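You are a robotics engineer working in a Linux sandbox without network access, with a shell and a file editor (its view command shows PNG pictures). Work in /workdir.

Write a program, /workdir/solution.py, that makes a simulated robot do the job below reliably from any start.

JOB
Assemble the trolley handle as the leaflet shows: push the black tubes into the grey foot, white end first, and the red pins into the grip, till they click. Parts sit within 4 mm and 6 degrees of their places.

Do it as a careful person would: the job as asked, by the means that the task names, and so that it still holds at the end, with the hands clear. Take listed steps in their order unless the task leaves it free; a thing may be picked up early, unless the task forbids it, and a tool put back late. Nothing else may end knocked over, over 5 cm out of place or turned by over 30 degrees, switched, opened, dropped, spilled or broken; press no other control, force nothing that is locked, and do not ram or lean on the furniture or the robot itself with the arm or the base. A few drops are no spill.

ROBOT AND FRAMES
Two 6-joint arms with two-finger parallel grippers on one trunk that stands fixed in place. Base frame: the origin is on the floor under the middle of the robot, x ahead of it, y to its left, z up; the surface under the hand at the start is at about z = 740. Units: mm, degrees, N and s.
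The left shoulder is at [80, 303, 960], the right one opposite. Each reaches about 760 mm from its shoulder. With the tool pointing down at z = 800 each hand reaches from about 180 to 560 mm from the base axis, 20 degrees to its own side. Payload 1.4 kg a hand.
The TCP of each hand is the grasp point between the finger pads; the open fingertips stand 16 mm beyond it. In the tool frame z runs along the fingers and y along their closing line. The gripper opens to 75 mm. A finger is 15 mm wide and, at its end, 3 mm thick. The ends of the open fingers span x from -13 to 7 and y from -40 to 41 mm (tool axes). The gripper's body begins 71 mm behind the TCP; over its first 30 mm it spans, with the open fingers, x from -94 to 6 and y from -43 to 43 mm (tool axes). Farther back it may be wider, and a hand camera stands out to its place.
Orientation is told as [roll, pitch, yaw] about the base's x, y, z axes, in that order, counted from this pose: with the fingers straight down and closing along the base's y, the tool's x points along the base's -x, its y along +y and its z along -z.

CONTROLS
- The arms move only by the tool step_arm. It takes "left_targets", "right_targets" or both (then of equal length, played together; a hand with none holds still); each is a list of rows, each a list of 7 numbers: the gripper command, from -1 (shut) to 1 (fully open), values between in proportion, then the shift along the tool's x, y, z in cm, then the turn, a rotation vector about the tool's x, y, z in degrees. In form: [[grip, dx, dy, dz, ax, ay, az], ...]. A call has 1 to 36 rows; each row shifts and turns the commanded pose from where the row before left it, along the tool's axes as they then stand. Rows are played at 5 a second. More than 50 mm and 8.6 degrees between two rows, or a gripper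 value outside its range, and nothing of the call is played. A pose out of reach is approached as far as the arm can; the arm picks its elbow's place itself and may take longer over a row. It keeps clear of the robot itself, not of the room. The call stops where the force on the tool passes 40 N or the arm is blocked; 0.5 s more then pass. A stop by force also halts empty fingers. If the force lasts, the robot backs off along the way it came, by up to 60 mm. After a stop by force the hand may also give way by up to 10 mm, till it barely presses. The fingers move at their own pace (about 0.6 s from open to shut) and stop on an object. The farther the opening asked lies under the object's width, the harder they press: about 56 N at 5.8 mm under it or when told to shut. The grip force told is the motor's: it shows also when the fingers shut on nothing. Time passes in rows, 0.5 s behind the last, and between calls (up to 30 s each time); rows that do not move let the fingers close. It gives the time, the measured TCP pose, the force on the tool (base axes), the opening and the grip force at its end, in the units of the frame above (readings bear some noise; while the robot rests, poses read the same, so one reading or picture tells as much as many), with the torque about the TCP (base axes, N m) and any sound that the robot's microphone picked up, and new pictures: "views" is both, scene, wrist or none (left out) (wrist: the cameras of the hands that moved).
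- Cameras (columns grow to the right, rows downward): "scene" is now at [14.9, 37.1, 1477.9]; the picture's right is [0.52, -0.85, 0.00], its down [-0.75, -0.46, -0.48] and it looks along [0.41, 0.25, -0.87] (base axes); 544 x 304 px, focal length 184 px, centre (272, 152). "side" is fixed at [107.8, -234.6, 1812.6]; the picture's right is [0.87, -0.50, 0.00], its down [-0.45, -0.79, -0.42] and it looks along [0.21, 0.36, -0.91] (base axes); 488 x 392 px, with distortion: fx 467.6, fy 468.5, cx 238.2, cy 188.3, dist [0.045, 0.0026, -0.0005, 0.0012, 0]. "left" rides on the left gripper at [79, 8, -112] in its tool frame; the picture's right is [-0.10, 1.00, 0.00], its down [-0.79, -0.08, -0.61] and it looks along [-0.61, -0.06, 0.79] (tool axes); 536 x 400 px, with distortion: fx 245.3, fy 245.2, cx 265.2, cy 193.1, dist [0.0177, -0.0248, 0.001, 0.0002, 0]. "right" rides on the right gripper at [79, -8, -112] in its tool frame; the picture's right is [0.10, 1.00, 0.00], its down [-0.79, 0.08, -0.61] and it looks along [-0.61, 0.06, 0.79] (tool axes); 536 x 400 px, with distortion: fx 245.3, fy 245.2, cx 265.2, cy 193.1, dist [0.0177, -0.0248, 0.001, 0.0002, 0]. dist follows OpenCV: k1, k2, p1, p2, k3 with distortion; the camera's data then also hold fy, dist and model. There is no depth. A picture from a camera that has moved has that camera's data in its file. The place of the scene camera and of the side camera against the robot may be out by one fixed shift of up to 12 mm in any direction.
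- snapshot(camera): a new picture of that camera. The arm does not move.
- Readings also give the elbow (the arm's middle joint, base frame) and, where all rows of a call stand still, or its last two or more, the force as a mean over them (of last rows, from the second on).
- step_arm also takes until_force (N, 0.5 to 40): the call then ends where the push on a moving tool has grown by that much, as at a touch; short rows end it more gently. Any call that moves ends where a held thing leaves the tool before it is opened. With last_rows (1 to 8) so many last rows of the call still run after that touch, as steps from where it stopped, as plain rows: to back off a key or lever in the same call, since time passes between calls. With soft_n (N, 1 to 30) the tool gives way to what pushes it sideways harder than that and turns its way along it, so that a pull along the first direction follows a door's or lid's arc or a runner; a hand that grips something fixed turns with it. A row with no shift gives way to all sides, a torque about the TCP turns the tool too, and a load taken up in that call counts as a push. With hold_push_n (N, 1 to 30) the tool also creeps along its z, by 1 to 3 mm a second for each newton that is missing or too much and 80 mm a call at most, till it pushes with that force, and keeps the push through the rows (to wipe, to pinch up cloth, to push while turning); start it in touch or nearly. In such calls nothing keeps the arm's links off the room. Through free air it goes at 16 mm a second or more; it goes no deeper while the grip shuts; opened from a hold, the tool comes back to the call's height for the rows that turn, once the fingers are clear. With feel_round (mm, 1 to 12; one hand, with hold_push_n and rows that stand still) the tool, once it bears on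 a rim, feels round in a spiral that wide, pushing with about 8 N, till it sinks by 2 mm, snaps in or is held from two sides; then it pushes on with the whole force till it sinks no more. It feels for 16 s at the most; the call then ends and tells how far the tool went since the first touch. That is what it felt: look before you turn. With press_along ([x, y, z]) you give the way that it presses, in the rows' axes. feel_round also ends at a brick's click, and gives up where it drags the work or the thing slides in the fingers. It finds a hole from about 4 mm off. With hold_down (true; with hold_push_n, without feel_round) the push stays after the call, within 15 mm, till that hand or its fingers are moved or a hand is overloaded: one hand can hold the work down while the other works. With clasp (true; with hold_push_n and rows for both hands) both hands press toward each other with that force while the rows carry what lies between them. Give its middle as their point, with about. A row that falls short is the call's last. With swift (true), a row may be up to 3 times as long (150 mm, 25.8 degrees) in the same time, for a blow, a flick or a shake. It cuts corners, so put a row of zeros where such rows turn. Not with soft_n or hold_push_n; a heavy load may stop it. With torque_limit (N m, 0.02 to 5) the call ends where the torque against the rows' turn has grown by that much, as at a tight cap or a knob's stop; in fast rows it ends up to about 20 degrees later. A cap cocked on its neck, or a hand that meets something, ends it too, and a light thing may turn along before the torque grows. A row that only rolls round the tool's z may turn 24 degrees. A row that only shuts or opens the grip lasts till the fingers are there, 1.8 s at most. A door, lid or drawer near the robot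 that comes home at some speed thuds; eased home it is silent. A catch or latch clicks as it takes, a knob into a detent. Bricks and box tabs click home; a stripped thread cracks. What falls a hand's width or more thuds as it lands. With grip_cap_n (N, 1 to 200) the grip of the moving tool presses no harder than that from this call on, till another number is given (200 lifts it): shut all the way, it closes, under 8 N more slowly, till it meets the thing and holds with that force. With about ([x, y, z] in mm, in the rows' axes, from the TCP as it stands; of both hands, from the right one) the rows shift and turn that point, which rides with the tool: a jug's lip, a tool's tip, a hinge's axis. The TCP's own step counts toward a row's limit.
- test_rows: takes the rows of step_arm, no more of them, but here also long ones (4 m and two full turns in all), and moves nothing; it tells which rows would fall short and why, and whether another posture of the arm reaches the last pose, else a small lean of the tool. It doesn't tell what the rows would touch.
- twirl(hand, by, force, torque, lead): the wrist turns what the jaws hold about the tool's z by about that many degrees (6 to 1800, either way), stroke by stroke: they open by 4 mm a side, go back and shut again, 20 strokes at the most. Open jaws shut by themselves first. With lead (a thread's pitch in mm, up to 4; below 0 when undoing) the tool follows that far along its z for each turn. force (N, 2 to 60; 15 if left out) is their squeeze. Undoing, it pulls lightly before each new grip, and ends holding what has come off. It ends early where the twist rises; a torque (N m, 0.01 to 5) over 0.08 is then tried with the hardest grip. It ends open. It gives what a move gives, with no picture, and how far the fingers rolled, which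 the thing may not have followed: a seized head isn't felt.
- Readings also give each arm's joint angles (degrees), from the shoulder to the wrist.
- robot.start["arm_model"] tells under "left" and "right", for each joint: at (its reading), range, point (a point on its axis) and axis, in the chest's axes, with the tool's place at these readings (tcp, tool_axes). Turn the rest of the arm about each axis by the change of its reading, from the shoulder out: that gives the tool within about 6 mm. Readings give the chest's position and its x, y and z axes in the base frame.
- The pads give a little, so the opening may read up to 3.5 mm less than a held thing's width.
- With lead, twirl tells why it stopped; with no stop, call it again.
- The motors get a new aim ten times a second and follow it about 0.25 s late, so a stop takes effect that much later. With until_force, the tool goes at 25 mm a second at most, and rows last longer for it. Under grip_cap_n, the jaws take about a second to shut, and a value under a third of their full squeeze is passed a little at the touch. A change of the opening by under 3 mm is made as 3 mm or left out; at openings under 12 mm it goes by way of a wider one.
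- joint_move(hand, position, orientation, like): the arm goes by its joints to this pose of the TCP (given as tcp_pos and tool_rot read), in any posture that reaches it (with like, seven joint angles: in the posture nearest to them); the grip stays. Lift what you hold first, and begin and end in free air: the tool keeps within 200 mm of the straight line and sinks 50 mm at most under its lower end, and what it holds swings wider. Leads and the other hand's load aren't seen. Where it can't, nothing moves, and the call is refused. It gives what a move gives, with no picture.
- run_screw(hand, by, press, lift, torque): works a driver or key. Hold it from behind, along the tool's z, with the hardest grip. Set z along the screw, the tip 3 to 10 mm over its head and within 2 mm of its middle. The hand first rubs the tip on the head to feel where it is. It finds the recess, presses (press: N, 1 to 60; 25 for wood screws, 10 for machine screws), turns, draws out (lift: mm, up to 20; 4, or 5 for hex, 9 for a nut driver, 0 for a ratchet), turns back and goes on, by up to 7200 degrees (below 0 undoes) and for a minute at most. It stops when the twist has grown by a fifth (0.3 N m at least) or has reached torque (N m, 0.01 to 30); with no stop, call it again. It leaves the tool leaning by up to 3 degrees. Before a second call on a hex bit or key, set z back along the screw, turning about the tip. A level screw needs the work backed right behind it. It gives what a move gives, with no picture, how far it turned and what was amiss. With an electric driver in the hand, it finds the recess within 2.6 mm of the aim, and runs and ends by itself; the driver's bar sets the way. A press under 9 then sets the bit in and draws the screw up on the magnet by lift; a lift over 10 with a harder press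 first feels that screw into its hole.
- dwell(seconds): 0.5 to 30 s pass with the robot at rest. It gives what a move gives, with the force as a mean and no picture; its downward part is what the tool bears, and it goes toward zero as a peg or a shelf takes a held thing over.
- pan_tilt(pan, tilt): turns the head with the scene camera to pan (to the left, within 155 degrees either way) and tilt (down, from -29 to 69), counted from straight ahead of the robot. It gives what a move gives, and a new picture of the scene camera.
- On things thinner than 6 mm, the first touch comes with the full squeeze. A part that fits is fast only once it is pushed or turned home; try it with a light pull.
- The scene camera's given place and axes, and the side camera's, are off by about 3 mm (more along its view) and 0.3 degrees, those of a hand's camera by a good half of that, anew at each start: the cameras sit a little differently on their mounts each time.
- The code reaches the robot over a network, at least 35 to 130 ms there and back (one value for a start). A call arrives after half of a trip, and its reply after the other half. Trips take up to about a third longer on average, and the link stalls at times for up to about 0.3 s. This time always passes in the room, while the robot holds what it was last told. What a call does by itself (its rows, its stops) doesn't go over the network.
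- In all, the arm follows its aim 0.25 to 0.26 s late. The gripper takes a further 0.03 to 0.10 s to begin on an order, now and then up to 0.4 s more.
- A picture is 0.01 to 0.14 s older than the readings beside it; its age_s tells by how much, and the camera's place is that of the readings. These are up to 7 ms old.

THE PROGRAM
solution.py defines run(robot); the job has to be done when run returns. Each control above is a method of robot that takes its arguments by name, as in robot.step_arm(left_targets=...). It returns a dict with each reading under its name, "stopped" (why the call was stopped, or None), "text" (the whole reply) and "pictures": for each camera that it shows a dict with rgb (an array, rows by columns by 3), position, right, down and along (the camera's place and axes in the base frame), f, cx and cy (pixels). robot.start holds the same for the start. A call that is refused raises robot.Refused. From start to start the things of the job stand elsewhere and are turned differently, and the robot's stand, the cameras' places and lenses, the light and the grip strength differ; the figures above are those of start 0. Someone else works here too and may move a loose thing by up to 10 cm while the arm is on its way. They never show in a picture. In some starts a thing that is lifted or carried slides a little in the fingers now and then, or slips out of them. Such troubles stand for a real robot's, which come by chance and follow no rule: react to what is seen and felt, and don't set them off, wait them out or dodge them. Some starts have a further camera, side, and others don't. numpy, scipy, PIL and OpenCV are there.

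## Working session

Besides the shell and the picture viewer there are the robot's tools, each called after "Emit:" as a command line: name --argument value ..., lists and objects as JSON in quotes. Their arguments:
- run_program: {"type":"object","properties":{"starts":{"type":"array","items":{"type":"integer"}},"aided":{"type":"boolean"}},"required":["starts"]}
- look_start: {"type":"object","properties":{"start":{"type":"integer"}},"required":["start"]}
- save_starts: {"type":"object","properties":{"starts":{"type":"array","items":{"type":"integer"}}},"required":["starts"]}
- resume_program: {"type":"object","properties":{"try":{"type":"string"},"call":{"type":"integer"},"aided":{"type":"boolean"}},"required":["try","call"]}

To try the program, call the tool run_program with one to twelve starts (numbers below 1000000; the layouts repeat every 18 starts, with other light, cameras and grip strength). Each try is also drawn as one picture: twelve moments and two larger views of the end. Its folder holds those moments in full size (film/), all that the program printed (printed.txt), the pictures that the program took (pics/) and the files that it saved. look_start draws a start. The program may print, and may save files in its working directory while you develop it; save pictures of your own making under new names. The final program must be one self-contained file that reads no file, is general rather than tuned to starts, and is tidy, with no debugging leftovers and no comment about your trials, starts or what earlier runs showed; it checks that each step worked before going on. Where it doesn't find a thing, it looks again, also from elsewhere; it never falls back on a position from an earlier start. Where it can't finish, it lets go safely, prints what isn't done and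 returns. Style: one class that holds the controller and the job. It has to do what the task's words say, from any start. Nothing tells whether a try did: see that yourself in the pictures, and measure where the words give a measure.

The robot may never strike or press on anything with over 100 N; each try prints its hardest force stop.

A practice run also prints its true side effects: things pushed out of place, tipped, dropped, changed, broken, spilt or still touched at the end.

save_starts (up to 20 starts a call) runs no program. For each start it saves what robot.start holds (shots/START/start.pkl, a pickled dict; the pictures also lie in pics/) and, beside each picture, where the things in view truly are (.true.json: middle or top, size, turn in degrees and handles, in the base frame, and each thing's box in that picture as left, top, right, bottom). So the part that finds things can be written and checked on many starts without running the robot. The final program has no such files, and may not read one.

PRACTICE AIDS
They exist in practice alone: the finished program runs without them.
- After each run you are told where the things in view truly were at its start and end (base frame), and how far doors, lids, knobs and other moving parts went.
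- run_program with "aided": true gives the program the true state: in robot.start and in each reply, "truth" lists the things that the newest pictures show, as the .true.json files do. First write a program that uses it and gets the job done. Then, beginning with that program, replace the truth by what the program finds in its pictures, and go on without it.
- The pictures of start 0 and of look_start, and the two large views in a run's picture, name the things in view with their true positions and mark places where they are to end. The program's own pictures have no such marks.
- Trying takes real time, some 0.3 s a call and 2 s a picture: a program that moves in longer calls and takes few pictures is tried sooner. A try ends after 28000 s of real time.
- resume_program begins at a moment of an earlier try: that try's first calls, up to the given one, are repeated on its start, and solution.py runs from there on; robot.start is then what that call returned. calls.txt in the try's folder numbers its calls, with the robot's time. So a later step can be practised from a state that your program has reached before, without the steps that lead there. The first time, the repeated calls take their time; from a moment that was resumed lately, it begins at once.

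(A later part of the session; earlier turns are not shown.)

```bash
cd /workdir && cat src/g_plan.py
```

```text
    # ---- finding things

    def overview(self, names):
        """Look over the whole table with the head, the free hands out of the way."""
        for hand in HANDS:
            if not self.load_of(hand):
                self.park(hand)
        self.take(self.robot.pan_tilt(pan=0, tilt=58))
        self.read_scene(names)

    def peek(self, hand, point, yaw=0.0, distance=230.0, first=()):
        """Bring a hand's camera over a point and study the picture."""
        world, sight = self.surroundings(hand), self.pose(hand + ' eye', hand)[:3, 3] + distance * np.array([-0.36, 0, 0.93])
        for swing, tilt in sorted(((a, b) for a in range(-135, 136, 15) for b in (0, -20, 20, 40, 55)), key=lambda v: abs(v[0] - yaw) + 2 * abs(v[1])):
            T = pointing(*point, swing, tilt) @ shift(*-sight)
            if T[2, 3] > TABLE + 75 and self.spare(hand, T) > 8 and self.room(hand, T, self.frames[hand].width, world) > 20:
                self.travel(hand, T)
                view = self.look(hand, first)
                if any(self.frames[name].seen == view.clock for name in self.known()):
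                    self.note_mat(view)
                return view
        return None

    def nearer_hand(self, point):
        free = [hand for hand in HANDS if not self.load_of(hand)]
        hand = max(free, key=lambda hand: SIDE[hand] * (point[1] - 100))
        if OTHER[hand] in free:
            self.park(OTHER[hand])
        if self.frames[hand].width > 5:
            self.set_jaws(hand, 0)
        return hand

    def doubtful(self, names=THINGS):
        return [name for name in names if self.frames[name].seen <= self.frames[name].missed and self.frames[name].parent is None]

    def survey(self):
        """Find all things, and learn both arms' errors from several views of them."""
        self.overview(THINGS)
        for number, name in enumerate(sorted(self.known(), key=lambda name: (self.pose(name)[1, 3] < 100, THINGS.index(name)))):
            point = self.pose(name)[:3, 3]
            hand = self.nearer_hand(point)
            self.peek(hand, point, (0, 50, -50, -85)[number % 4] * SIDE[hand], 300 if kind_of(name) != 'pin' and number % 4 == 0 else 230)
        self.search(self.doubtful())

    def search(self, names):
        """Seek lost things: where they were, from the head, and then all over the table."""
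        spots = [self.pose(name)[:3, 3] for name in names if self.frames[name].T is not None]
        spots += [None] + [np.array([x, y, TABLE]) for x in (230, 410, 590) for y in (450, 270, 90, -90, -270, -450)]
        while spots and self.doubtful(names):
            spot = spots.pop(0)
            if spot is None:
                lost = self.doubtful(names)
                for name in lost:
                    self.put(name, None, None, np.zeros(6))
                self.overview(lost)
                spots = [self.pose(name)[:3, 3] for name in lost if self.frames[name].T is not None] + spots
                continue
            view = self.peek(self.nearer_hand(spot), spot, distance=280)
            for name in self.doubtful(names) if view else []:
                if self.refind(view, name):
                    body = self.frames[name].shape.bulk
                    self.fixtures = [solid for solid in self.fixtures if distance_to(body, apply(inv(self.pose(name)), [solid.mean(0)]))[0] > 35]
        lost = [name for name in self.doubtful(names) if name in PARTS]
        if lost:
            raise Trouble('cannot find ' + ', '.join(lost))

    # ---- taking and laying down

    def holds(self, name, places=None, tilts=(0, 15, -15, 30, -30, 40), sides=(0, 180), leans=(0,)):
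        """Ways to hold a part. G is the TCP in its frame once gripped; a leaning hand comes to `at` from `over`."""
        shape, found = self.frames[name].shape, []
        for (x, y, yaw, width), tilt, side in product(places or PLACES[kind_of(name)], tilts, sides):
            reach = shape.rest * (0.93 if shape.colour == 'red' else 2 / 3) - 5.5 * abs(np.sin(np.radians(tilt)))
            G = pointing(x, y, 0, yaw + side, tilt) @ shift(0, 0, reach / np.cos(np.radians(tilt)) - 15.5)
            if min(distance_to(shape.bulk, self.fingers(G @ shift(error), width + 2)).min() for error in (-4, 4)) > 0:
                for lean in leans:
                    askew = shift(0, 0, abs(lean) / 6) @ turn('y', lean)
                    found.append(NS(G=G, at=askew @ G, over=askew @ shift(0, 0, HOVER) @ G, width=width, across=int(yaw == 0),
                                    cost=np.hypot(x, y) / 25 + abs(tilt) / 10 + (tilt < 0) + abs(lean)))
        return found

    def rate(self, hand, hold, T, world):
        """What speaks against holding a part that lies at T in this way, and how far the jaws may open there."""
        poses = T @ np.array([hold.at, (hold.at + hold.over) / 2, hold.over])
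        spare = self.spare(hand, poses).min()
        for gap in (11, 7, 4) if spare > 2 else ():
            room = min(self.room(hand, P, hold.width + 2 * gap, world) for P in poses)
            if room > (6 if gap > 4 else 1.5):
                return (11 - gap) + max(8 - room, 0) + max(15 - spare, 0) / 2, hold.width + 2 * gap
        return np.inf, 0

    def clear_of_body(self, hand, hold, T):
        over, ready = T @ hold.over, ready_pose(hand, TABLE + 120)
        outside = shift(max(330 - over[0, 3], 0)) @ over
        return over[0, 3] > 340 or self.allowed(hand, glide(hand, self.pose(hand), ready, 90) + glide(hand, ready, outside, 90) + [over, T @ hold.at])

    def ranked(self, hand, holds, T, world):
        """The holds that will do for a part at T, the best first."""
        queue, holds = [], sorted(holds, key=lambda hold: -hold.cost)
        while queue or holds:
            if holds and (not queue or holds[-1].cost < queue[0].total):
                hold = holds.pop()
                cost, opening = self.rate(hand, hold, T, world)
                if opening:
                    insort(queue, NS(**{**vars(hold), 'total': hold.cost + cost, 'opening': opening}), key=lambda hold: hold.total)
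            else:
                yield queue.pop(0)

    def best_hold(self, hand, holds, T, world):
        return next((hold for hold in islice(self.ranked(hand, holds, T, world), 12) if self.clear_of_body(hand, hold, T)), None)

    def grasp(self, hand, name, holds):
        """Close a hand on a part in the best of some ways, looking before each step."""
        thing = self.frames[name]
        for _ in range(4):
            before = self.pose(name)
            hold = self.best_hold(hand, holds, before, self.surroundings(hand, [name]))
            if hold is None:
                raise Trouble('no way to take the %s' % name)
            self.grip[hand] = 1.0
            self.travel(hand, before @ hold.over)
            if self.look(hand, self.members(name)).clock > thing.seen:
                raise Trouble('the %s is not where it was' % name)
            if np.abs(to_twist(inv(before) @ self.pose(name))).max() < 10 and self.rate(hand, hold, self.pose(name), self.surroundings(hand, [name]))[1]:
                break
        self.grip[hand] = hold.opening / 37.5 - 1
        T = self.pose(name) @ (hold.at + (hold.over - hold.at) * (2 * thing.shape.rest + 4) / HOVER)
        self.move(hand, T)
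        self.settle(hand, T, tolerance=2)
        before = self.pose(name)
        if self.look(hand, self.members(name)).clock > thing.seen or np.abs(to_twist(inv(before) @ self.pose(name))).max() > 8:
            raise Trouble('the %s has moved' % name)
        T = self.pose(name) @ hold.at
        self.move(hand, T, 6)
        self.settle(hand, T, tolerance=1.6)
        self.frames[hand].hold = hold
        self.set_jaws(hand, 0)
        if not -4.5 < self.frames[hand].width - hold.width < 4:
            thing.missed = self.reply['clock']
            raise Trouble('the jaws did not close on the %s' % name)
        thing.T = thing.T @ hold.at @ inv(hold.G)
        self.attach(name, hand)
        sigma = np.full(6, FREE)
        sigma[[hold.across, 4 - hold.across, 5]] = 0.3, 0.5, 0.3
        self.loosen(name, np.where(sigma < FREE, [2, 2, 0, 1, 1, 1.5], [0.5, 0.5, 0.5, 0.3, 0.3, 0.3]))
        self.constrain(name, hand, inv(hold.G), sigma)

    def lift(self, hand, name):
        arm = self.frames[hand]
        arm.burden = self.pose(name, hand)[:3, 3]
        self.move(hand, self.pose(hand) @ inv(arm.hold.at) @ (0.15 * arm.hold.at + 0.85 * arm.hold.over), 12)
        self.check_hold(hand, name)

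    def check_hold(self, hand, name):
        """See that a carried part is still between the fingers, and where."""
        for slack in (2.5, 7):
            if not self.gripped(hand):
                raise Trouble('the %s slipped out' % name)
            self.slacken(name, slack, slack)
            if self.look(hand, [name]).clock == self.frames[name].seen:
                return
        raise Trouble('the %s has shifted in the fingers' % name)

    def gripped(self, hand):
        return self.frames[hand].width > self.frames[hand].hold.width - 4.5

    def tool_for(self, hand, name, T):
        """Where the tool has to be for the part that it holds to be at T."""
        return T @ inv(self.pose(name, hand))

    def release(self, hand):
        """Open a hand a little, leave what it held to the table, and go up."""
        arm = self.frames[hand]
        arm.burden = None
        self.follow({hand: [self.pose(hand)] * 3})
        if self.grip[hand] == -1 and arm.width > 3:
            self.set_jaws(hand, max(arm.width + 8, min(arm.hold.opening, arm.hold.width + 14)))
        for name in self.load_of(hand):
            if self.root(name) == name and self.frames[name].line is not None:
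                self.leave_in_line(name)
            elif self.root(name) == name:
                self.attach(name, None)
                self.loosen(name, [1, 1, 3, 1.5, 1.5, 0.6])
                self.rest_on_table(name)
        self.move(hand, shift(0, 0, HOVER) @ self.pose(hand))

    def leave_in_line(self, name):
        """An entered part rides with the foot, and only its depth is open."""
        x = self.frames[name].line
        self.attach(name, 'foot')
        self.loosen(name, [1.5, 0.5, 1.5, 1, 1, 1])
        T = inv(self.pose('foot')) @ self.seat(name, x, self.offset(name, x)[1])
        if kind_of(name) == 'outer':
            self.constrain(name, 'foot', T @ shift(0, 0, -1.5) @ turn('x', 0.8), [1, FREE, 0.8, 0.4, 0.3, 0.5])
        else:
            self.constrain(name, 'foot', T, [0.3, FREE, 0.3, 0.2, 0.3, 0.15])

    def rest_on_table(self, name):
        """A thing lies flat; the foot tips forward onto its tubes' ends while neither a hand nor the bezel holds them up."""
        T, kinds = self.pose(name), [kind_of(member) for member in self.members(name)]
        sag = 1.15 * (kinds[-1] == 'outer' and name == 'foot' and not self.holder(name))
        T = flat(T[0, 3], T[1, 3], TABLE + self.frames[name].shape.rest + sag / 3, yaw_of(T)) @ turn('x', sag)
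        self.constrain(name, None, T, [FREE, FREE, 0.15, 0.15, 0.2, FREE])

    def shift_part(self, hand, name, hold, T):
        """Carry a part to a place on the table."""
        if not self.load_of(OTHER[hand]):
            self.park(OTHER[hand])
        self.grasp(hand, name, [hold])
        self.lift(hand, name)
        self.lay_down(hand, name, T)

    def lay_down(self, hand, name, T):
        self.travel(hand, self.tool_for(hand, name, shift(0, 0, HOVER - 10) @ T))
        self.check_hold(hand, name)
        self.move(hand, self.tool_for(hand, name, shift(0, 0, 6) @ T))
        self.settle(hand, self.tool_for(hand, name, shift(0, 0, 6) @ T), tolerance=2)
        self.move(hand, self.tool_for(hand, name, shift(0, 0, -2) @ T), 3)
        self.release(hand)
        self.look(hand, [name])

    def let_go(self, hand):
        """Empty a hand without harm, whatever it was doing, and raise it."""
        arm = self.frames[hand]
        name = next((self.root(name) for name in self.load_of(hand)), None)
        if name and not self.gripped(hand):
            T = self.pose(name)
            self.attach(name, None)
            self.lay(name, T, 8, 6)
            self.frames[name].missed, arm.burden = self.reply['clock'], None
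        elif name and arm.burden is not None:
            T = self.pose(name)
            spots = self.spots(name, flat(T[0, 3], T[1, 3], 0, yaw_of(T)), ())
            for spot in spots[self.spare(hand, spots @ arm.hold.G) > 5][:1]:
                return self.lay_down(hand, name, spot)
        if self.pose(hand)[2, 3] < TABLE + 70:
            self.release(hand)

    # ---- making room

    def open_ground(self, but, keep_out=()):
        """For each cell of the table, how far it is from the table's edge and from anything on it."""
        free = self.table.copy()
        for solid in [*self.fixtures, *keep_out]:
            cv2.fillConvexPoly(free, cv2.convexHull(np.stack(cell_of(solid)[::-1], -1).astype(np.int32)), 0)
        for name in self.known():
            if name not in but:
                footprint(self.frames[name].shape, self.pose(name), free, value=0)
        return cv2.distanceTransform(free, cv2.DIST_L2, 5) * CELL

    def spots(self, name, near, keep_out):
        """Free places for a part on the table, by how little they differ from a wanted pose."""
        shape, ground = self.frames[name].shape, self.open_ground([name], keep_out)
        steps = np.array([(x, y) for x in range(-450, 451, 25) for y in range(-750, 751, 25)])
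        middles, poses, costs = apply(near, np.c_[steps, np.zeros(len(steps))])[:, :2], [], []
        for swing in (0, 15, -15, 30, -30, 50, -50, 70, -70, 90, -90, 120, -120, 150, -150, 180):
            T = flat(0, 0, TABLE + shape.rest, yaw_of(near) + swing)
            room = ground[cell_of(middles[:, None] + apply(T, shape.skin[shape.skin[:, 2] > 0])[:, :2])].min(1)
            for k in np.flatnonzero((room > 16) & (middles[:, 0] > 235)):
                poses.append(shift(*middles[k]) @ T)
                costs.append(np.hypot(*steps[k]) / 50 + abs(swing) / 12 + max(36 - room[k], 0) / 4)
        return np.array(poses).reshape(-1, 4, 4)[np.argsort(costs)]

    def relocate(self, name, spots, next_holds=()):
        """Move a part to the first of some spots that a free hand can serve and, if asked, the right hand can take it from."""
        world, now = self.surroundings(None, [name]), self.pose(name)
        holds = self.holds(name, leans=(0, 8, -8, 16, -16, 22, -22) if kind_of(name) in ('outer', 'inner') and now[0, 3] < 270 else (0,))
        if next_holds and len(spots):
            spots = spots[self.spare('right', spots[:, None] @ np.array([hold.over for hold in next_holds])).max(1) > 8]
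        picks = []
        for hand in HANDS if len(spots) else ():
            within = [hold for hold in holds if not self.load_of(hand) and self.spare(hand, spots[:1500] @ hold.G).max() > 5]
            tried = (hold for hold in islice(self.ranked(hand, within, now, world), 150) if self.clear_of_body(hand, hold, now))
            picks += [(hold.total, hand, hold, self.spare(hand, spots @ hold.G) > 5) for hold in islice(tried, 24)]
        picks.sort(key=lambda pick: pick[0])
        options = sorted((total + 2 * np.log(1 + k), k, i) for i, (total, _, _, reached) in enumerate(picks) for k in np.flatnonzero(reached)[:60])
        for _, k, i in options[:400]:
            hand, hold = picks[i][1:3]
            upright = NS(**{**vars(hold), 'at': hold.G, 'over': shift(0, 0, HOVER) @ hold.G})
            if self.rate(hand, upright, spots[k], world)[0] < 8 and self.clear_of_body(hand, upright, spots[k]):
                if not next_holds or self.best_hold('right', next_holds, spots[k], world):
                    self.shift_part(hand, name, hold, spots[k])
                    return True
        return False
```

```bash
cd /workdir && cat src/h_job.py src/i_run.py; cat tmp/main.py; cat mk.sh nt.sh
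```

```text
    # ---- where to build

    def lane(self, kind, x, site):
        """The ground that a part covers on its way to its seat, with room for the fingers."""
        (y, depth), (_, half, back, front) = SEATS[kind], np.abs(np.array(self.shapes[kind].boxes)).max(0)
        return apply(site, block((x - half - 22, x + half + 22), (y - depth - back - 45, y + front), (-13, 13)))

    def zone(self, site):
        return [apply(site, block((-110, 110), (-530, 60), (-13, 13)))]

    def joining_holds(self, name, deep=False):
        """How the right hand holds a part to put it on: tubes from behind, with the camera looking along them."""
        kind = kind_of(name)
        if kind in ('bezel', 'grip'):
            return self.holds(name, PLACES[kind][:3], (0, 15, -15), (0,))
        if kind == 'pin':
            return self.holds(name, None, (48,), (0,)) + self.holds(name, None, (-35,), (180,))
        ys = (-90, -70, -45) if kind == 'outer' else (-120,) if deep else (15, -15, 45, -45)
        holds = self.holds(name, [(0, y, 90, PLACES[kind][0][3]) for y in ys], (38, 30, 20, 10), (0,))
        for number, hold in enumerate(holds):
            hold.cost = 2 * (number // 4) + number % 4
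        return holds

    def choose_site(self):
        """The place for the foot from which both hands reach all that is to come, with little to clear away."""
        sites = np.array([flat(x, y, TABLE + 13, yaw) for x in range(300, 561, 15) for y in range(150, 391, 15) for yaw in range(-45, 46, 5)])
        spare = np.min([self.spare('left', sites @ pointing(x, 3, 7)) for x in (-30, 30)], 0)
        for name, xs in (('outer 1', (-SOCKET, SOCKET)), ('inner 1', (-SOCKET, SOCKET)), ('bezel', (0,)), ('grip', (0,))):
            y, depth = SEATS[kind_of(name)]
            for x, (gap, deep) in product(xs, ((0, True), (depth + 25, False))):
                G = shift(x, y - gap, 30) @ np.array([hold.G for hold in self.joining_holds(name, deep)[:3]])
                spare = np.minimum(spare, self.spare('right', sites[:, None] @ G).max(1))
        points = np.array([(x, y, 0, 1) for x in range(-95, 96, 19) for y in range(-515, 46, 14)]).T
        cells = cell_of(np.swapaxes(sites @ points, 1, 2))
        room = self.open_ground(PARTS)[cells].min(1)
        cost = np.maximum(25 - spare, 0) / 4 + np.maximum(35 - room, 0) / 8 + np.maximum(370 - sites[:, 0, 3], 0) / 25 + 100 * ((spare < 5) | (room < 10))
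        for name in PARTS[1:]:
            cost += grown(footprint(self.frames[name].shape, self.pose(name), np.zeros_like(self.table)), 6)[cells].max(1)
        if cost.min() >= 100:
            raise Trouble('no room to build the handle')
        self.site = sites[cost.argmin()]

    def make_room(self, area, but):
        """Move the loose parts that lie in an area out of the whole working zone."""
        body = faces_of([area])
        for name in PARTS[1:]:
            if self.loose(name) and name not in but and distance_to(body, apply(self.pose(name), self.frames[name].shape.skin)).min() < 0:
                T = self.pose(name)
                near = flat(T[0, 3], T[1, 3], 0, yaw_of(self.site) if kind_of(name) != 'pin' else -45)
                spots = self.spots(name, near, self.zone(self.site))
                soon = self.joining_holds(name) if kind_of(name) in ('inner', 'grip', 'pin') else ()
                if not (soon and self.relocate(name, spots, soon) or self.relocate(name, spots)):
                    raise Trouble('cannot move the %s out of the way' % name)

    def place_foot(self):
        self.make_room(apply(self.site, block((-110, 110), (-45, 60), (-13, 13))), [])
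        if not self.relocate('foot', self.site[None]):
            raise Trouble('cannot bring the foot to its place')

    def fetch(self, name, holds, staging):
        """Get a part into the right hand, by way of a place on the table where it cannot be taken as it lies."""
        for _ in range(3):
            if self.best_hold('right', holds, self.pose(name), self.surroundings(None, [name])):
                self.park('left')
                self.grasp('right', name, holds)
                self.lift('right', name)
                return
            spots = self.spots(name, staging, ())
            if not (self.relocate(name, spots, holds) or self.relocate(name, spots)):
                break
        raise Trouble('cannot get the %s into the right hand' % name)

    # ---- pushing parts together

    def seat(self, name, x, gap=0.0):
        """Where a part is to end on the line at x, or a gap short of that."""
        if kind_of(name) == 'pin':
            return self.pose('grip') @ flat(x, 24.5, 7 + gap, self.frames[name].spin) @ turn('x', -90)
        return self.pose('foot') @ shift(x, SEATS[kind_of(name)][0] - gap, 0)

    def nose(self, name):
        """The point, in a part's frame, that enters first."""
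        return np.array([0, np.array(self.frames[name].shape.boxes)[:, 3].max(), 0])

    def offset(self, name, x):
        """Where a part's nose is against its seat: across, how far it has still to go, and up."""
        return (apply(inv(self.seat(name, x)) @ self.pose(name), self.nose(name)) - self.nose(name)) * (1, -1, 1)

    def steady(self, x):
        """Take hold of the foot with the left hand, near the line of the push, and press it to the table."""
        if self.holder('foot') != 'left':
            holds = self.holds('foot', [(x * share, 2.85, 0, 34.3) for share in (0.46, 0.3, 0)], (0, 12, -12), (0,))
            self.grasp('left', 'foot', [NS(**{**vars(hold), 'cost': abs(hold.G[0, 3] - x) / 5 + hold.cost}) for hold in holds])
            anchor = self.frames['left'].anchor = self.pose('left')
            self.follow({'left': [anchor] * 7}, {'left': np.outer([0.2, 0.4, 0.6, 0.8, 1, 1, 1], (0, 0, -HOLD_DOWN, 0, 0, 0))})
            self.loosen('foot', [0.3, 0.3, 1, 0.6, 0.6, 0.2])
            self.rest_on_table('foot')

    def watch(self, name):
        """Look at the work with both hands' cameras."""
        if not self.gripped('right'):
            raise Trouble('the %s slipped out' % name)
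        self.step({hand: [[self.grip[hand]] + [0.0] * 6] for hand in HANDS}, views='wrist')
        self.loosen('foot', [0.2, 0.2, 0.2, 0.1, 0.1, 0.1])
        self.rest_on_table('foot')
        for slack in (0.4, 3, 7):
            self.slacken(name, slack, slack)
            for hand in reversed(HANDS):
                self.study(hand, self.members('foot') + [name])
            if self.frames[name].seen == self.reply['clock']:
                break

    def aim(self, name, x, gap, aside):
        """Bring the part in the right hand in line with its seat, but for a small offset across and up."""
        for _ in range(4):
            self.watch(name)
            goal = self.seat(name, x, gap) @ shift(aside[0], 0, aside[1])
            corners = self.nose(name) + block((-SOCKET, SOCKET) if x == 0 else [0], [0], [0])
            if np.linalg.norm((apply(inv(goal) @ self.pose(name), corners) - corners) * (1, 0.3, 1), axis=1).max() < 0.9:
                break
            T = self.tool_for('right', name, goal)
            self.move('right', T, 4)
            self.settle('right', T, apply(self.pose(name, 'right'), self.nose(name)), 0.8)

    def shove(self, name, x, gap, force, aside=(0, 0)):
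        """Lead the part along its line to a gap from its seat, while both hands press against each other and ease off again."""
        line, start = self.seat(name, x) @ shift(aside[0], 0, aside[1]), self.offset(name, x)[1]
        point, way = apply(line, self.nose(name)), line[:3, 1]
        rise = np.linspace(0, 1, int(np.clip(max(abs(start - gap) / 3, force / 3), 4, 22)) + 1)[1:]
        forces = force * np.r_[rise, 1, 1, 1, np.linspace(1, 0, 2 + int(force / 4))[1:]]
        ways = {'right': [self.tool_for('right', name, line @ shift(0, -np.interp(k + 1, (0, len(rise)), (start, gap)), 0)) for k in range(len(forces))]}
        pushes = {'right': [wrench(T, point, force * way) for T, force in zip(ways['right'], forces)]}
        if self.holder('foot') == 'left':
            anchor = self.frames['left'].anchor
            ways['left'] = [anchor] * len(forces)
            pushes['left'] = [wrench(anchor, point, -0.6 * force * way) - (0, 0, HOLD_DOWN + 0.4 * force, 0, 0, 0) for force in forces]
        self.follow(ways, pushes)
        if self.holder(name) == 'right':
            self.slacken(name, 0.3, 1.2)

    def engage(self, name, x):
        """Find the mouth with the part's nose and enter it. A level part is aimed high, since the soft wrist dips it at a touch."""
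        depth, high = SEATS[kind_of(name)][1], dict(outer=1.5, pin=0).get(kind_of(name), 0.8)
        for across, up in ((0, 0), (0, 0), (0, 1.5), (1.5, 0), (-1.5, 0), (0, -1.5), (1.5, 1.5), (-1.5, 1.5), (1.5, -1.5), (-1.5, -1.5)):
            self.aim(name, x, depth + 4, (across, up + high))
            for way_in, force in ((3, 0), (8, 0.3), (14, 0.8)):
                self.shove(name, x, depth - way_in, force, (across, (up + high) * (force == 0)))
                if self.offset(name, x)[1] > depth - way_in + 5.5:
                    break
            self.watch(name)
            offset = self.offset(name, x)
            if offset[1] < depth - 8 and np.abs(offset[::2]).max() < 3:
                self.frames[name].line, self.frames['right'].burden, self.snapped = x, None, False
                return
            self.shove(name, x, depth + 6, 0)
        raise Trouble('the %s does not find its way in' % name)

    def slide(self, name, x, goal):
        """Push an entered part on to a gap from its seat, no harder than it takes."""
        force = 1.5
        while force < 20:
            gap = self.offset(name, x)[1]
            if gap < goal + 5:
                return
            step = min(gap - goal, 45)
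            self.shove(name, x, gap - step, force)
            if gap - self.offset(name, x)[1] < step / 2:
                force += 3
                self.watch(name)
        raise Trouble('the %s sticks' % name)

    def push_home(self, name, x):
        """Press a part that has no latch till it goes no farther."""
        for force in (5, 9, 13, 18):
            self.shove(name, x, 0, force)
            self.watch(name)
            if self.offset(name, x)[1] < 1.5:
                return
        raise Trouble('the %s does not go home' % name)

    def pressing_holds(self, name):
        """Where the shut fingertips go to press: into a black tube's open end, or onto a pin's head."""
        if kind_of(name) == 'pin':
            return [shift(0, -15.5, 0) @ turn('y', spin) @ turn('x', -90) @ shift(0, 0, -16) for spin in range(0, 360, 20)]
        return [pointing(0, -110, 0, 90 + swing, tilt) @ turn('z', roll) @ shift(0, 0, -16)
                for tilt in (55, 50, 45) for swing, roll in ((0, 90), (-12, 85), (-24, 80))]

    def snap_home(self, name, x):
        """Press a black tube or a pin from behind, harder each time, till it snaps in."""
        thing, world = self.frames[name], self.surroundings('right', [name])
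        ways = [(min(self.spare('right', self.pose(name) @ G), 20) - number / 10, G) for number, G in enumerate(self.pressing_holds(name))
                if self.room('right', self.seat(name, x) @ G, 0, world) > 4]
        spare, G = max(ways, key=lambda way: way[0], default=(0, None))
        if spare < 2:
            raise Trouble('no way to press the %s' % name)
        self.set_jaws('right', 0)
        self.travel('right', shift(0, 0, 12) @ self.pose(name) @ shift(0, -25, 0) @ G)
        for gap in (14, 11, 0):
            if self.look('right', self.members(name)).clock == thing.missed:
                raise Trouble('the %s is not where it was' % name)
            T = self.pose(name) @ shift(0, -gap, 0) @ G
            self.move('right', T, 5)
            if gap:
                self.settle('right', T, (0, 0, 16))
        for force in (18, 24, 29, 33, 36):
            if not self.snapped:
                self.shove(name, x, 0, force)
        self.move('right', self.pose('right') @ shift(0, 0, -25), 5)
        self.move('right', shift(0, 0, 30) @ self.pose('right'))
        if not self.snapped:
            raise Trouble('the %s does not snap in' % name)
        self.put(name, 'foot', inv(self.pose('foot')) @ self.seat(name, x), [0.2, 0.5, 0.2, 0.1, 0.1, 0.1])

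    def join(self, name, x):
        """Put a tube, the bezel or the grip in its place."""
        thing, kind, (y, depth) = self.frames[name], kind_of(name), SEATS[kind_of(name)]
        if thing.line is None:
            way = self.pose('foot') @ np.array([shift(x, y - depth - 20, HOVER), shift(x, y - depth + 30, 0)])
            self.make_room(self.lane(kind, x, self.pose('foot')), [name])
            self.fetch(name, [hold for hold in self.joining_holds(name) if self.spare('right', way @ hold.G).min() > 5], self.seat(name, x, depth + 30))
            self.travel('right', self.tool_for('right', name, shift(0, 0, 25) @ self.seat(name, x, depth + (55 if kind == 'outer' else 20))))
            self.check_hold('right', name)
            self.steady(x)
            self.move('right', self.tool_for('right', name, shift(0, 0, 4) @ self.seat(name, x, depth + 15)))
            self.engage(name, x)
            self.slide(name, x, self.frames['right'].hold.G[1, 3] + y - SEATS['bezel'][0] + 60 if kind == 'inner' else 2)
            if kind in ('outer', 'inner'):
                self.release('right')
        self.steady(x)
        if kind == 'outer':
            self.snap_home(name, x)
        else:
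            if self.holder(name) != 'right':
                self.grasp('right', name, self.joining_holds(name, True))
                self.slide(name, x, 2)
            self.push_home(name, x)
            self.release('right')
        thing.home = True
        self.release('left')

    def attempt(self, step, *args):
        """Do a step; after trouble, free the hands, find what has moved, and try again."""
        for tries_left in range(5, -1, -1):
            try:
                if self.troubled:
                    self.recover()
                return step(*args)
            except Trouble as why:
                print('Trouble: %s' % why)
                self.troubled = True
                if not tries_left:
                    raise

    def recover(self):
        for hand in reversed(HANDS):
            self.let_go(hand)
        self.search(self.doubtful(PARTS))
        self.troubled = False
traced(Assembler, ['survey', 'search', 'grasp', 'release', 'shift_part', 'overview', 'fetch', 'recover', 'join', 'engage', 'slide', 'push_home', 'snap_home'])
class Dbg:
    def shove(a, name, x, gap, force, *r):
        _shove(a, name, x, gap, force, *r); status(a, name, x, f'shove {gap:.0f} {force}')
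    def watch(a, name):
        _watch(a, name); truth_rel(a, name, 0)
_shove, _watch = Assembler.shove, Assembler.watch
Assembler.shove, Assembler.watch = Dbg.shove, Dbg.watch
def body(a):
    a.attempt(a.survey); checkpoint(a, 'survey')
    a.choose_site(); note('site', a.site[:3, 3], yaw_of(a.site))
    a.attempt(a.place_foot); checkpoint(a, 'foot')
    for kind, xs in (('outer', (-SOCKET, SOCKET)), ('bezel', (0,)), ('inner', (-SOCKET, SOCKET)), ('grip', (0,))):
        for x in xs:
            name = min((n for n in PARTS if kind_of(n) == kind and a.loose(n)), key=lambda n: np.linalg.norm((a.pose(n) - a.seat(n, x, SEATS[kind][1]))[:2, 3]))
            a.attempt(a.join, name, x); checkpoint(a, name.replace(' ', ''))
    a.peek('right', a.pose('grip')[:3, 3])
    for n in PARTS[1:7]: truth_rel(a, n, 0)
def run(robot): drive(robot, body)
#!/bin/sh
cd /workdir && cat src/*.py dev/harness.py ${1:-tmp/main.py} > solution.py && python3 -m py_compile solution.py && rm -rf __pycache__
#!/bin/sh
d=$(ls -d /workdir/runs/${1:-[0-9]}* | tail -1); echo $d; grep -v '^ *\(~\|\^\)' $d/notes.txt | tail -${2:-60} | cut -c1-${3:-260}
```

```bash
cd /workdir && cat dev/harness.py dev/common.py dev/sub.py tmp/rv.py; ls dev tmp runs; wc -l dev/mock.py
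```

```text
# ================= practice harness (not part of the final program)
import pickle, time, traceback, os, sys
np.set_printoptions(precision=1, suppress=True, linewidth=220)
KIND = {'handle foot': 'foot', 'guide bezel': 'bezel', 'hand grip': 'grip', 'outer tube': 'outer', 'inner tube': 'inner', 'lock pin': 'pin', 'pin block': 'block'}
class Spy:
    Refused = Exception
    def __init__(s, robot, n=0):
        s.robot, s.n, s.start, s.log = robot, n, robot.start, []
        s.Refused = getattr(robot, 'Refused', Exception)
        s.keep('start', {}, robot.start)
    def keep(s, name, kw, r):
        s.log.append((s.n, name, kw, {**r, 'pictures': {k: {a: b for a, b in p.items() if a != 'rgb'} for k, p in r.get('pictures', {}).items()}}))
    def __getattr__(s, name):
        def call(**kw):
            r = getattr(s.robot, name)(**kw); s.n += 1; s.keep(name, kw, r); return r
        return call
LOG = []
def note(*a):
    LOG.append(' '.join(str(x) for x in a))
def state_of(a):
    st = {k: v for k, v in vars(a).items() if k not in ('robot', 'views', 'shapes', 'frames', 'reply', 'finger_skin', 'arm_skin')}
    st['frames'] = {k: {x: y for x, y in vars(f).items() if x != 'shape'} for k, f in a.frames.items()}
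    return st
def restore(a, st):
    st = pickle.loads(pickle.dumps(st))
    for k, f in st.pop('frames').items(): vars(a.frames[k]).update(f)
    vars(a).update(st)
def checkpoint(a, tag):
    pickle.dump((a.robot.n, state_of(a)), open(f'ck_{tag}.pkl', 'wb')); note('CK', tag, 'call', a.robot.n, 't', a.reply['clock'])
def truth_of(a, name):
    T = a.pose(name); c = [t for t in a.reply.get('truth', []) if KIND.get(t['name']) == kind_of(name)]
    return min(c, key=lambda t: np.linalg.norm(np.array(t['centre']) - T[:3, 3])) if c else None
def tell(a, *names):
    out = ''
    for n in names:
        t = truth_of(a, n); T = a.pose(n)
        out += f" | {n} est {T[:3, 3]} y{yaw_of(T):.1f}" + (f" true {t['centre']} y{t['yaw']} t{t.get('tilt')} z{t['foot_top_z']}" if t else '')
    return out
def traced(cls, names):
    for n in names:
        def wrapit(f, n):
            def g(self, *args, **kw):
                note(f'[{self.robot.n} {self.reply["clock"]:.0f}s]', n, *[x for x in args if isinstance(x, (str, int, float))])
                return f(self, *args, **kw)
            return g
        if hasattr(cls, n): setattr(cls, n, wrapit(getattr(cls, n), n))
def drive(robot, body, ck=None):
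    n, st = pickle.load(open(ck, 'rb')) if ck else (0, None)
    spy = Spy(robot, n); t0 = time.process_time()
    if ck:
        first = dict(robot.start, pictures={})
        a = Assembler(NS(start=first)); a.robot = spy; restore(a, st); a.take(first)
    else:
        a = Assembler(spy)
    try:
        body(a)
    except Exception:
        tb = traceback.extract_tb(sys.exc_info()[2]); print('EXC', repr(sys.exc_info()[1]), ' > '.join(f'{f.name}:{f.lineno}' for f in tb if f.name != 'g'))
    note('cpu', round(time.process_time() - t0))
    checkpoint(a, 'end')
    pickle.dump(spy.log, open('log.pkl', 'wb')); open('notes.txt', 'w').write('\n'.join(LOG) + '\n')
def status(a, name, x, tag=''):
    r = a.reply; rel = to_twist(inv(a.seat(name, x)) @ a.pose(name)); extra = [l for l in r['text'].split('\n') if 'click' in l or 'sound' in l or 'heard' in l]
    note(tag, f'[{a.robot.n}]', 'off', a.offset(name, x), 'rot', rel[3:], 'FR', r['right_ft_force'], 'FL', r['left_ft_force'], 'w', r['left_gripper_width'], r['right_gripper_width'], *extra)
def truth_rel(a, name, x):
    f, t = truth_of(a, 'foot'), truth_of(a, name)
    if f and t:
        d = apply(inv(flat(*f['centre'], f['yaw'])), t['centre']); s = a.spread(name, 'foot')
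        note('     true', d, 'yaw', t['yaw'], f['yaw'], 'z', t['foot_top_z'], f['foot_top_z'], 'est', a.pose(name, 'foot')[:3, 3], 'sd', np.sqrt(np.diag(s)).round(2).tolist())
_print = print
def print(*a):
    note('PRINT', *a); _print(*a)
import pickle,glob,time,sys,os
os.environ['OMP_NUM_THREADS']='1'
SRC=''.join(open(f).read() for f in sorted(glob.glob('/workdir/src/*.py')))+open('/workdir/dev/harness.py').read()
open('/workdir/tmp/SRC.py','w').write(SRC)
exec(compile(SRC,'/workdir/tmp/SRC.py','exec'))
def truth_parts(truth):
    out=[]
    for t in truth:
        k=KIND.get(t['name'])
        if k:
            T=flat(t['centre'][0],t['centre'][1],t['centre'][2],t['yaw']+dict(grip=90,block=90,pin=90).get(k,0))
            if k=='grip': T=T@shift(0,1.5,0)
            out.append((k,T))
    return out
def survey_log(s): return pickle.load(open(glob.glob(f'/workdir/runs/00[89]_start{s}/log.pkl')[0],'rb'))
def all_truth(L):
    d={}
    for l in L:
        for t in l.get('truth',[]): d[(t['name'],round(t['centre'][0]/8),round(t['centre'][1]/8))]=t
    return truth_parts(d.values())
def compare(a,tr,show=True):
    pairs=[]
    for n in a.known():
        T=a.pose(n); c=[TT for k,TT in tr if k==kind_of(n)]
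        if c: pairs.append((n,T,min(c,key=lambda TT:np.linalg.norm(TT[:2,3]-T[:2,3]))))
    good=[p for p in pairs if a.frames[p[0]].seen>=0] or pairs
    A=np.array([p[1][:2,3] for p in good]);B=np.array([p[2][:2,3] for p in good]); ca,cb=A.mean(0),B.mean(0)
    z=((B-cb)@[1,1j]*np.conj((A-ca)@[1,1j])).sum(); G=flat(*cb,0,np.degrees(np.angle(z)))@shift(*-ca,0)
    o=f'gauge {(cb-ca).round(0)} {np.degrees(np.angle(z)):.1f} |'
    for n,T,TT in pairs:
        e=to_twist(inv(TT)@G@T); yw=wrap(yaw_of(G@T)-yaw_of(TT),180 if kind_of(n) in('inner','block') else 360)
        o+=f" {n[:2]}{'' if a.frames[n].seen>=0 else '?'}{'!' if a.frames[n].missed>a.frames[n].seen else ''} {np.linalg.norm(e[:2]):.1f}/{yw:.0f}"
    return o+' missing '+str([n for n in THINGS if n not in a.known()])*(len(a.known())<10)
def overlay(a,view,scale=2,gamma=0.7,names=None):
    im=cv2.resize((255*(view.rgb[...,::-1]/255)**gamma).astype(np.uint8),None,fx=scale,fy=scale,interpolation=cv2.INTER_CUBIC)
    for n in names or a.known():
        e=visible_edges(view,a.frames[n].shape,inv(a.camera(view))@a.pose(n),a.in_the_way(view,[n]))
        if e is None: continue
        ok=a.frames[n].seen==view.clock
        for u,b in zip(e.pixel,e.border): cv2.circle(im,tuple((((u+0.5)*scale-0.5)*8).astype(int)),5,((0,255,255) if b else (0,160,0)) if ok else (0,0,255),-1,cv2.LINE_AA,3)
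    return im[::-1,::-1] if view.hand else im
def load(run,tag='end',cls=None):
    d=glob.glob(f'/workdir/runs/{run}*')[0] if not run.startswith('/') else run
    n,st=pickle.load(open(f'{d}/ck_{tag}.pkl','rb')); L=pickle.load(open(f'{d}/log.pkl','rb'))
    r=[l[3] for l in L if l[0]<=n and 'clock' in l[3]][-1]; r=dict(r,pictures={})
    a=(cls or Assembler)(NS(start=r)); restore(a,st); a.reply=r; a.log=L
    return a
class Done(BaseException): pass
class Replay:
    """plays back the logged replies of a run, with its pictures"""
    Refused=Exception
    def __init__(s,run,stop=10**9):
        from PIL import Image
        s.d=glob.glob(f'/workdir/runs/{run}')[0]; s.L=pickle.load(open(f'{s.d}/log.pkl','rb')); s.i=0; s.stop=stop; s.n=s.L[0][0]; s.files={}
        for cam in ('left','right','scene','side'):
            idx=[i for i,l in enumerate(s.L) if cam in l[3].get('pictures',{})]; fs=sorted(glob.glob(f'{s.d}/pics/*_{cam}.png'),key=lambda f:int(f.split('/')[-1].split('_')[0]))
            for i,f in zip(idx[::-1],fs[::-1]): s.files[i,cam]=f
        s.start=s.get(0)
    def get(s,i):
        r=s.L[i][3]
        return {**r,'pictures':{c:{**p,'rgb':cv2.imread(s.files[i,c])[...,::-1].copy()} for c,p in r.get('pictures',{}).items() if (i,c) in s.files}}
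    def __getattr__(s,name):
        def call(**kw):
            s.i+=1
            if s.i>=len(s.L) or s.L[s.i][0]>s.stop: raise Done()
            if s.L[s.i][1]!=name: print('replay diverged at',s.L[s.i][0],name,s.L[s.i][1]); raise Done()
            s.n=s.L[s.i][0]
            return s.get(s.i)
        return call
def replay(run,stop=10**9,hook=None):
    """run that try's own solution.py on its logged replies; hook(ns) may patch it first. Gives the namespace, with the controller as A"""
    R=Replay(run,stop); ns={}; src=open(f'{R.d}/solution.py').read(); exec(compile(src,f'{R.d}/solution.py','exec'),ns)
    init=ns['Assembler'].__init__
    def keep(a,robot): ns['A']=a; init(a,robot)
    ns['Assembler'].__init__=keep; ns['checkpoint']=lambda *a:None; ns['R']=R
    if hook: hook(ns)
    cwd=os.getcwd(); os.makedirs('/tmp/rp',exist_ok=True); os.chdir('/tmp/rp')
    try: ns['run'](R)
    except Done: pass
    os.chdir(cwd); return ns
def sub(f,a,b,n=1):
    f=f if '/' in f else [g for g in __import__('glob').glob('/workdir/src/*.py') if g.split('/')[-1].startswith(f)][0]
    s=open(f).read(); assert s.count(a)>=1,(f,a); assert n==0 or s.count(a)==n,(f,a,s.count(a)); open(f,'w').write(s.replace(a,b))
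exec(open('/workdir/dev/common.py').read())
# usage: rv.py run from to [names]: replays, prints each fit from..to, draws the last views
run,lo,hi=sys.argv[1],int(sys.argv[2]),int(sys.argv[3]); only=sys.argv[4].split(',') if len(sys.argv)>4 else None
def hook(ns):
    A=ns['Assembler']; m=A.measure; ft=A.fit; last={}
    def fit(a,*k,**kw):
        r=ft(a,*k,**kw); last.setdefault('f',r); return r
    def g(a,view,name):
        last.clear(); b=a.pose(name,'foot') if 'foot' in a.known() else np.eye(4); r=m(a,view,name); f=last.get('f')
        if ns['R'].n>=lo and f and (not only or kind_of(name) in only): print(ns['R'].n,view.hand,name,r,'tw',f.twist,'seen %.0f len %.0f agr %.2f sup %.2f'%(f.seen,f.length,f.agreement,f.support),'rel',a.pose(name,'foot')[:3,3])
        return r
    A.measure=g; A.fit=fit; ns['print']=lambda *a:None
ns=replay(run,hi,hook); a=ns['A']
cv2.imwrite('/workdir/tmp/v.png',np.hstack([overlay(a,a.views[h],1.5) for h in HANDS if a.views[h].clock>=max(a.views[k].clock for k in HANDS)]))
dev:
base0.py
bundle.py
common.py
fitdev.py
fiterr.py
fitkin.py
geo.py
harness.py
lib.py
mock.py
mot0.py
parts_fit.py
shapes.py
sheet.py
sub.py
vis.py

runs:
002_start1
003_start17
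004_start0
005_start0
006_start0
006_start13
006_start15
007_start0
008_start0
008_start1
008_start2
008_start3
008_start4
008_start5
008_start6
008_start7
008_start8
009_start10
009_start11
009_start12
009_start13
009_start14
009_start15
009_start16
009_start17
009_start9
010_start0
010_start13
011_start0
011_start13
012_start0
013_start0
014_start0
015_start0
016_start0
017_start1
017_start2
018_start0
019_start0
020_start0
020_start1
020_start2
020_start4
021_start0
021_start2
021_start3
021_start5
022_start2
023_start2
023_start3
023_start4
023_start5
024_start2
024_start3
024_start4
024_start5
025_start2
026_start2
026_start3
026_start5

tmp:
SRC.py
a.png
b.png
bound.pkl
bundle.pkl
c.png
cal00.pkl
cal01.pkl
cal02.pkl
cal03.pkl
cal04.pkl
cal05.pkl
cal06.pkl
cal07.pkl
cal08.pkl
cal09.pkl
cal10.pkl
cal11.pkl
cal12.pkl
cal13.pkl
cal14.pkl
cal15.pkl
cal16.pkl
cal17.pkl
ed.py
lay.py
leaf.png
m00.png
m01.png
m02.png
m03.png
m04.png
m05.png
m06.png
m07.png
m08.png
m09.png
m10.png
m11.png
m12.png
m13.png
m14.png
m15.png
m16.png
m17.png
main.py
maps.py
o0.txt
o1
o1.txt
o2
ov00.png
ov01.png
ov02.png
ov03.png
ov04.png
ov05.png
ov06.png
ov07.png
ov08.png
ov09.png
ov10.png
ov11.png
ov12.png
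ov13.png
ov14.png
ov15.png
probe.py
rv.py
s00.png
s01.png
s02.png
s03.png
s04.png
s05.png
s06.png
s07.png
s08.png
s09.png
s10.png
s11.png
s12.png
s13.png
s14.png
s15.png
s16.png
s17.png
scenes0.png
scenes1.png
t.py
t1.py
t2.py
t3.py
t4.py
t5.py
v.png
32 dev/mock.py
```

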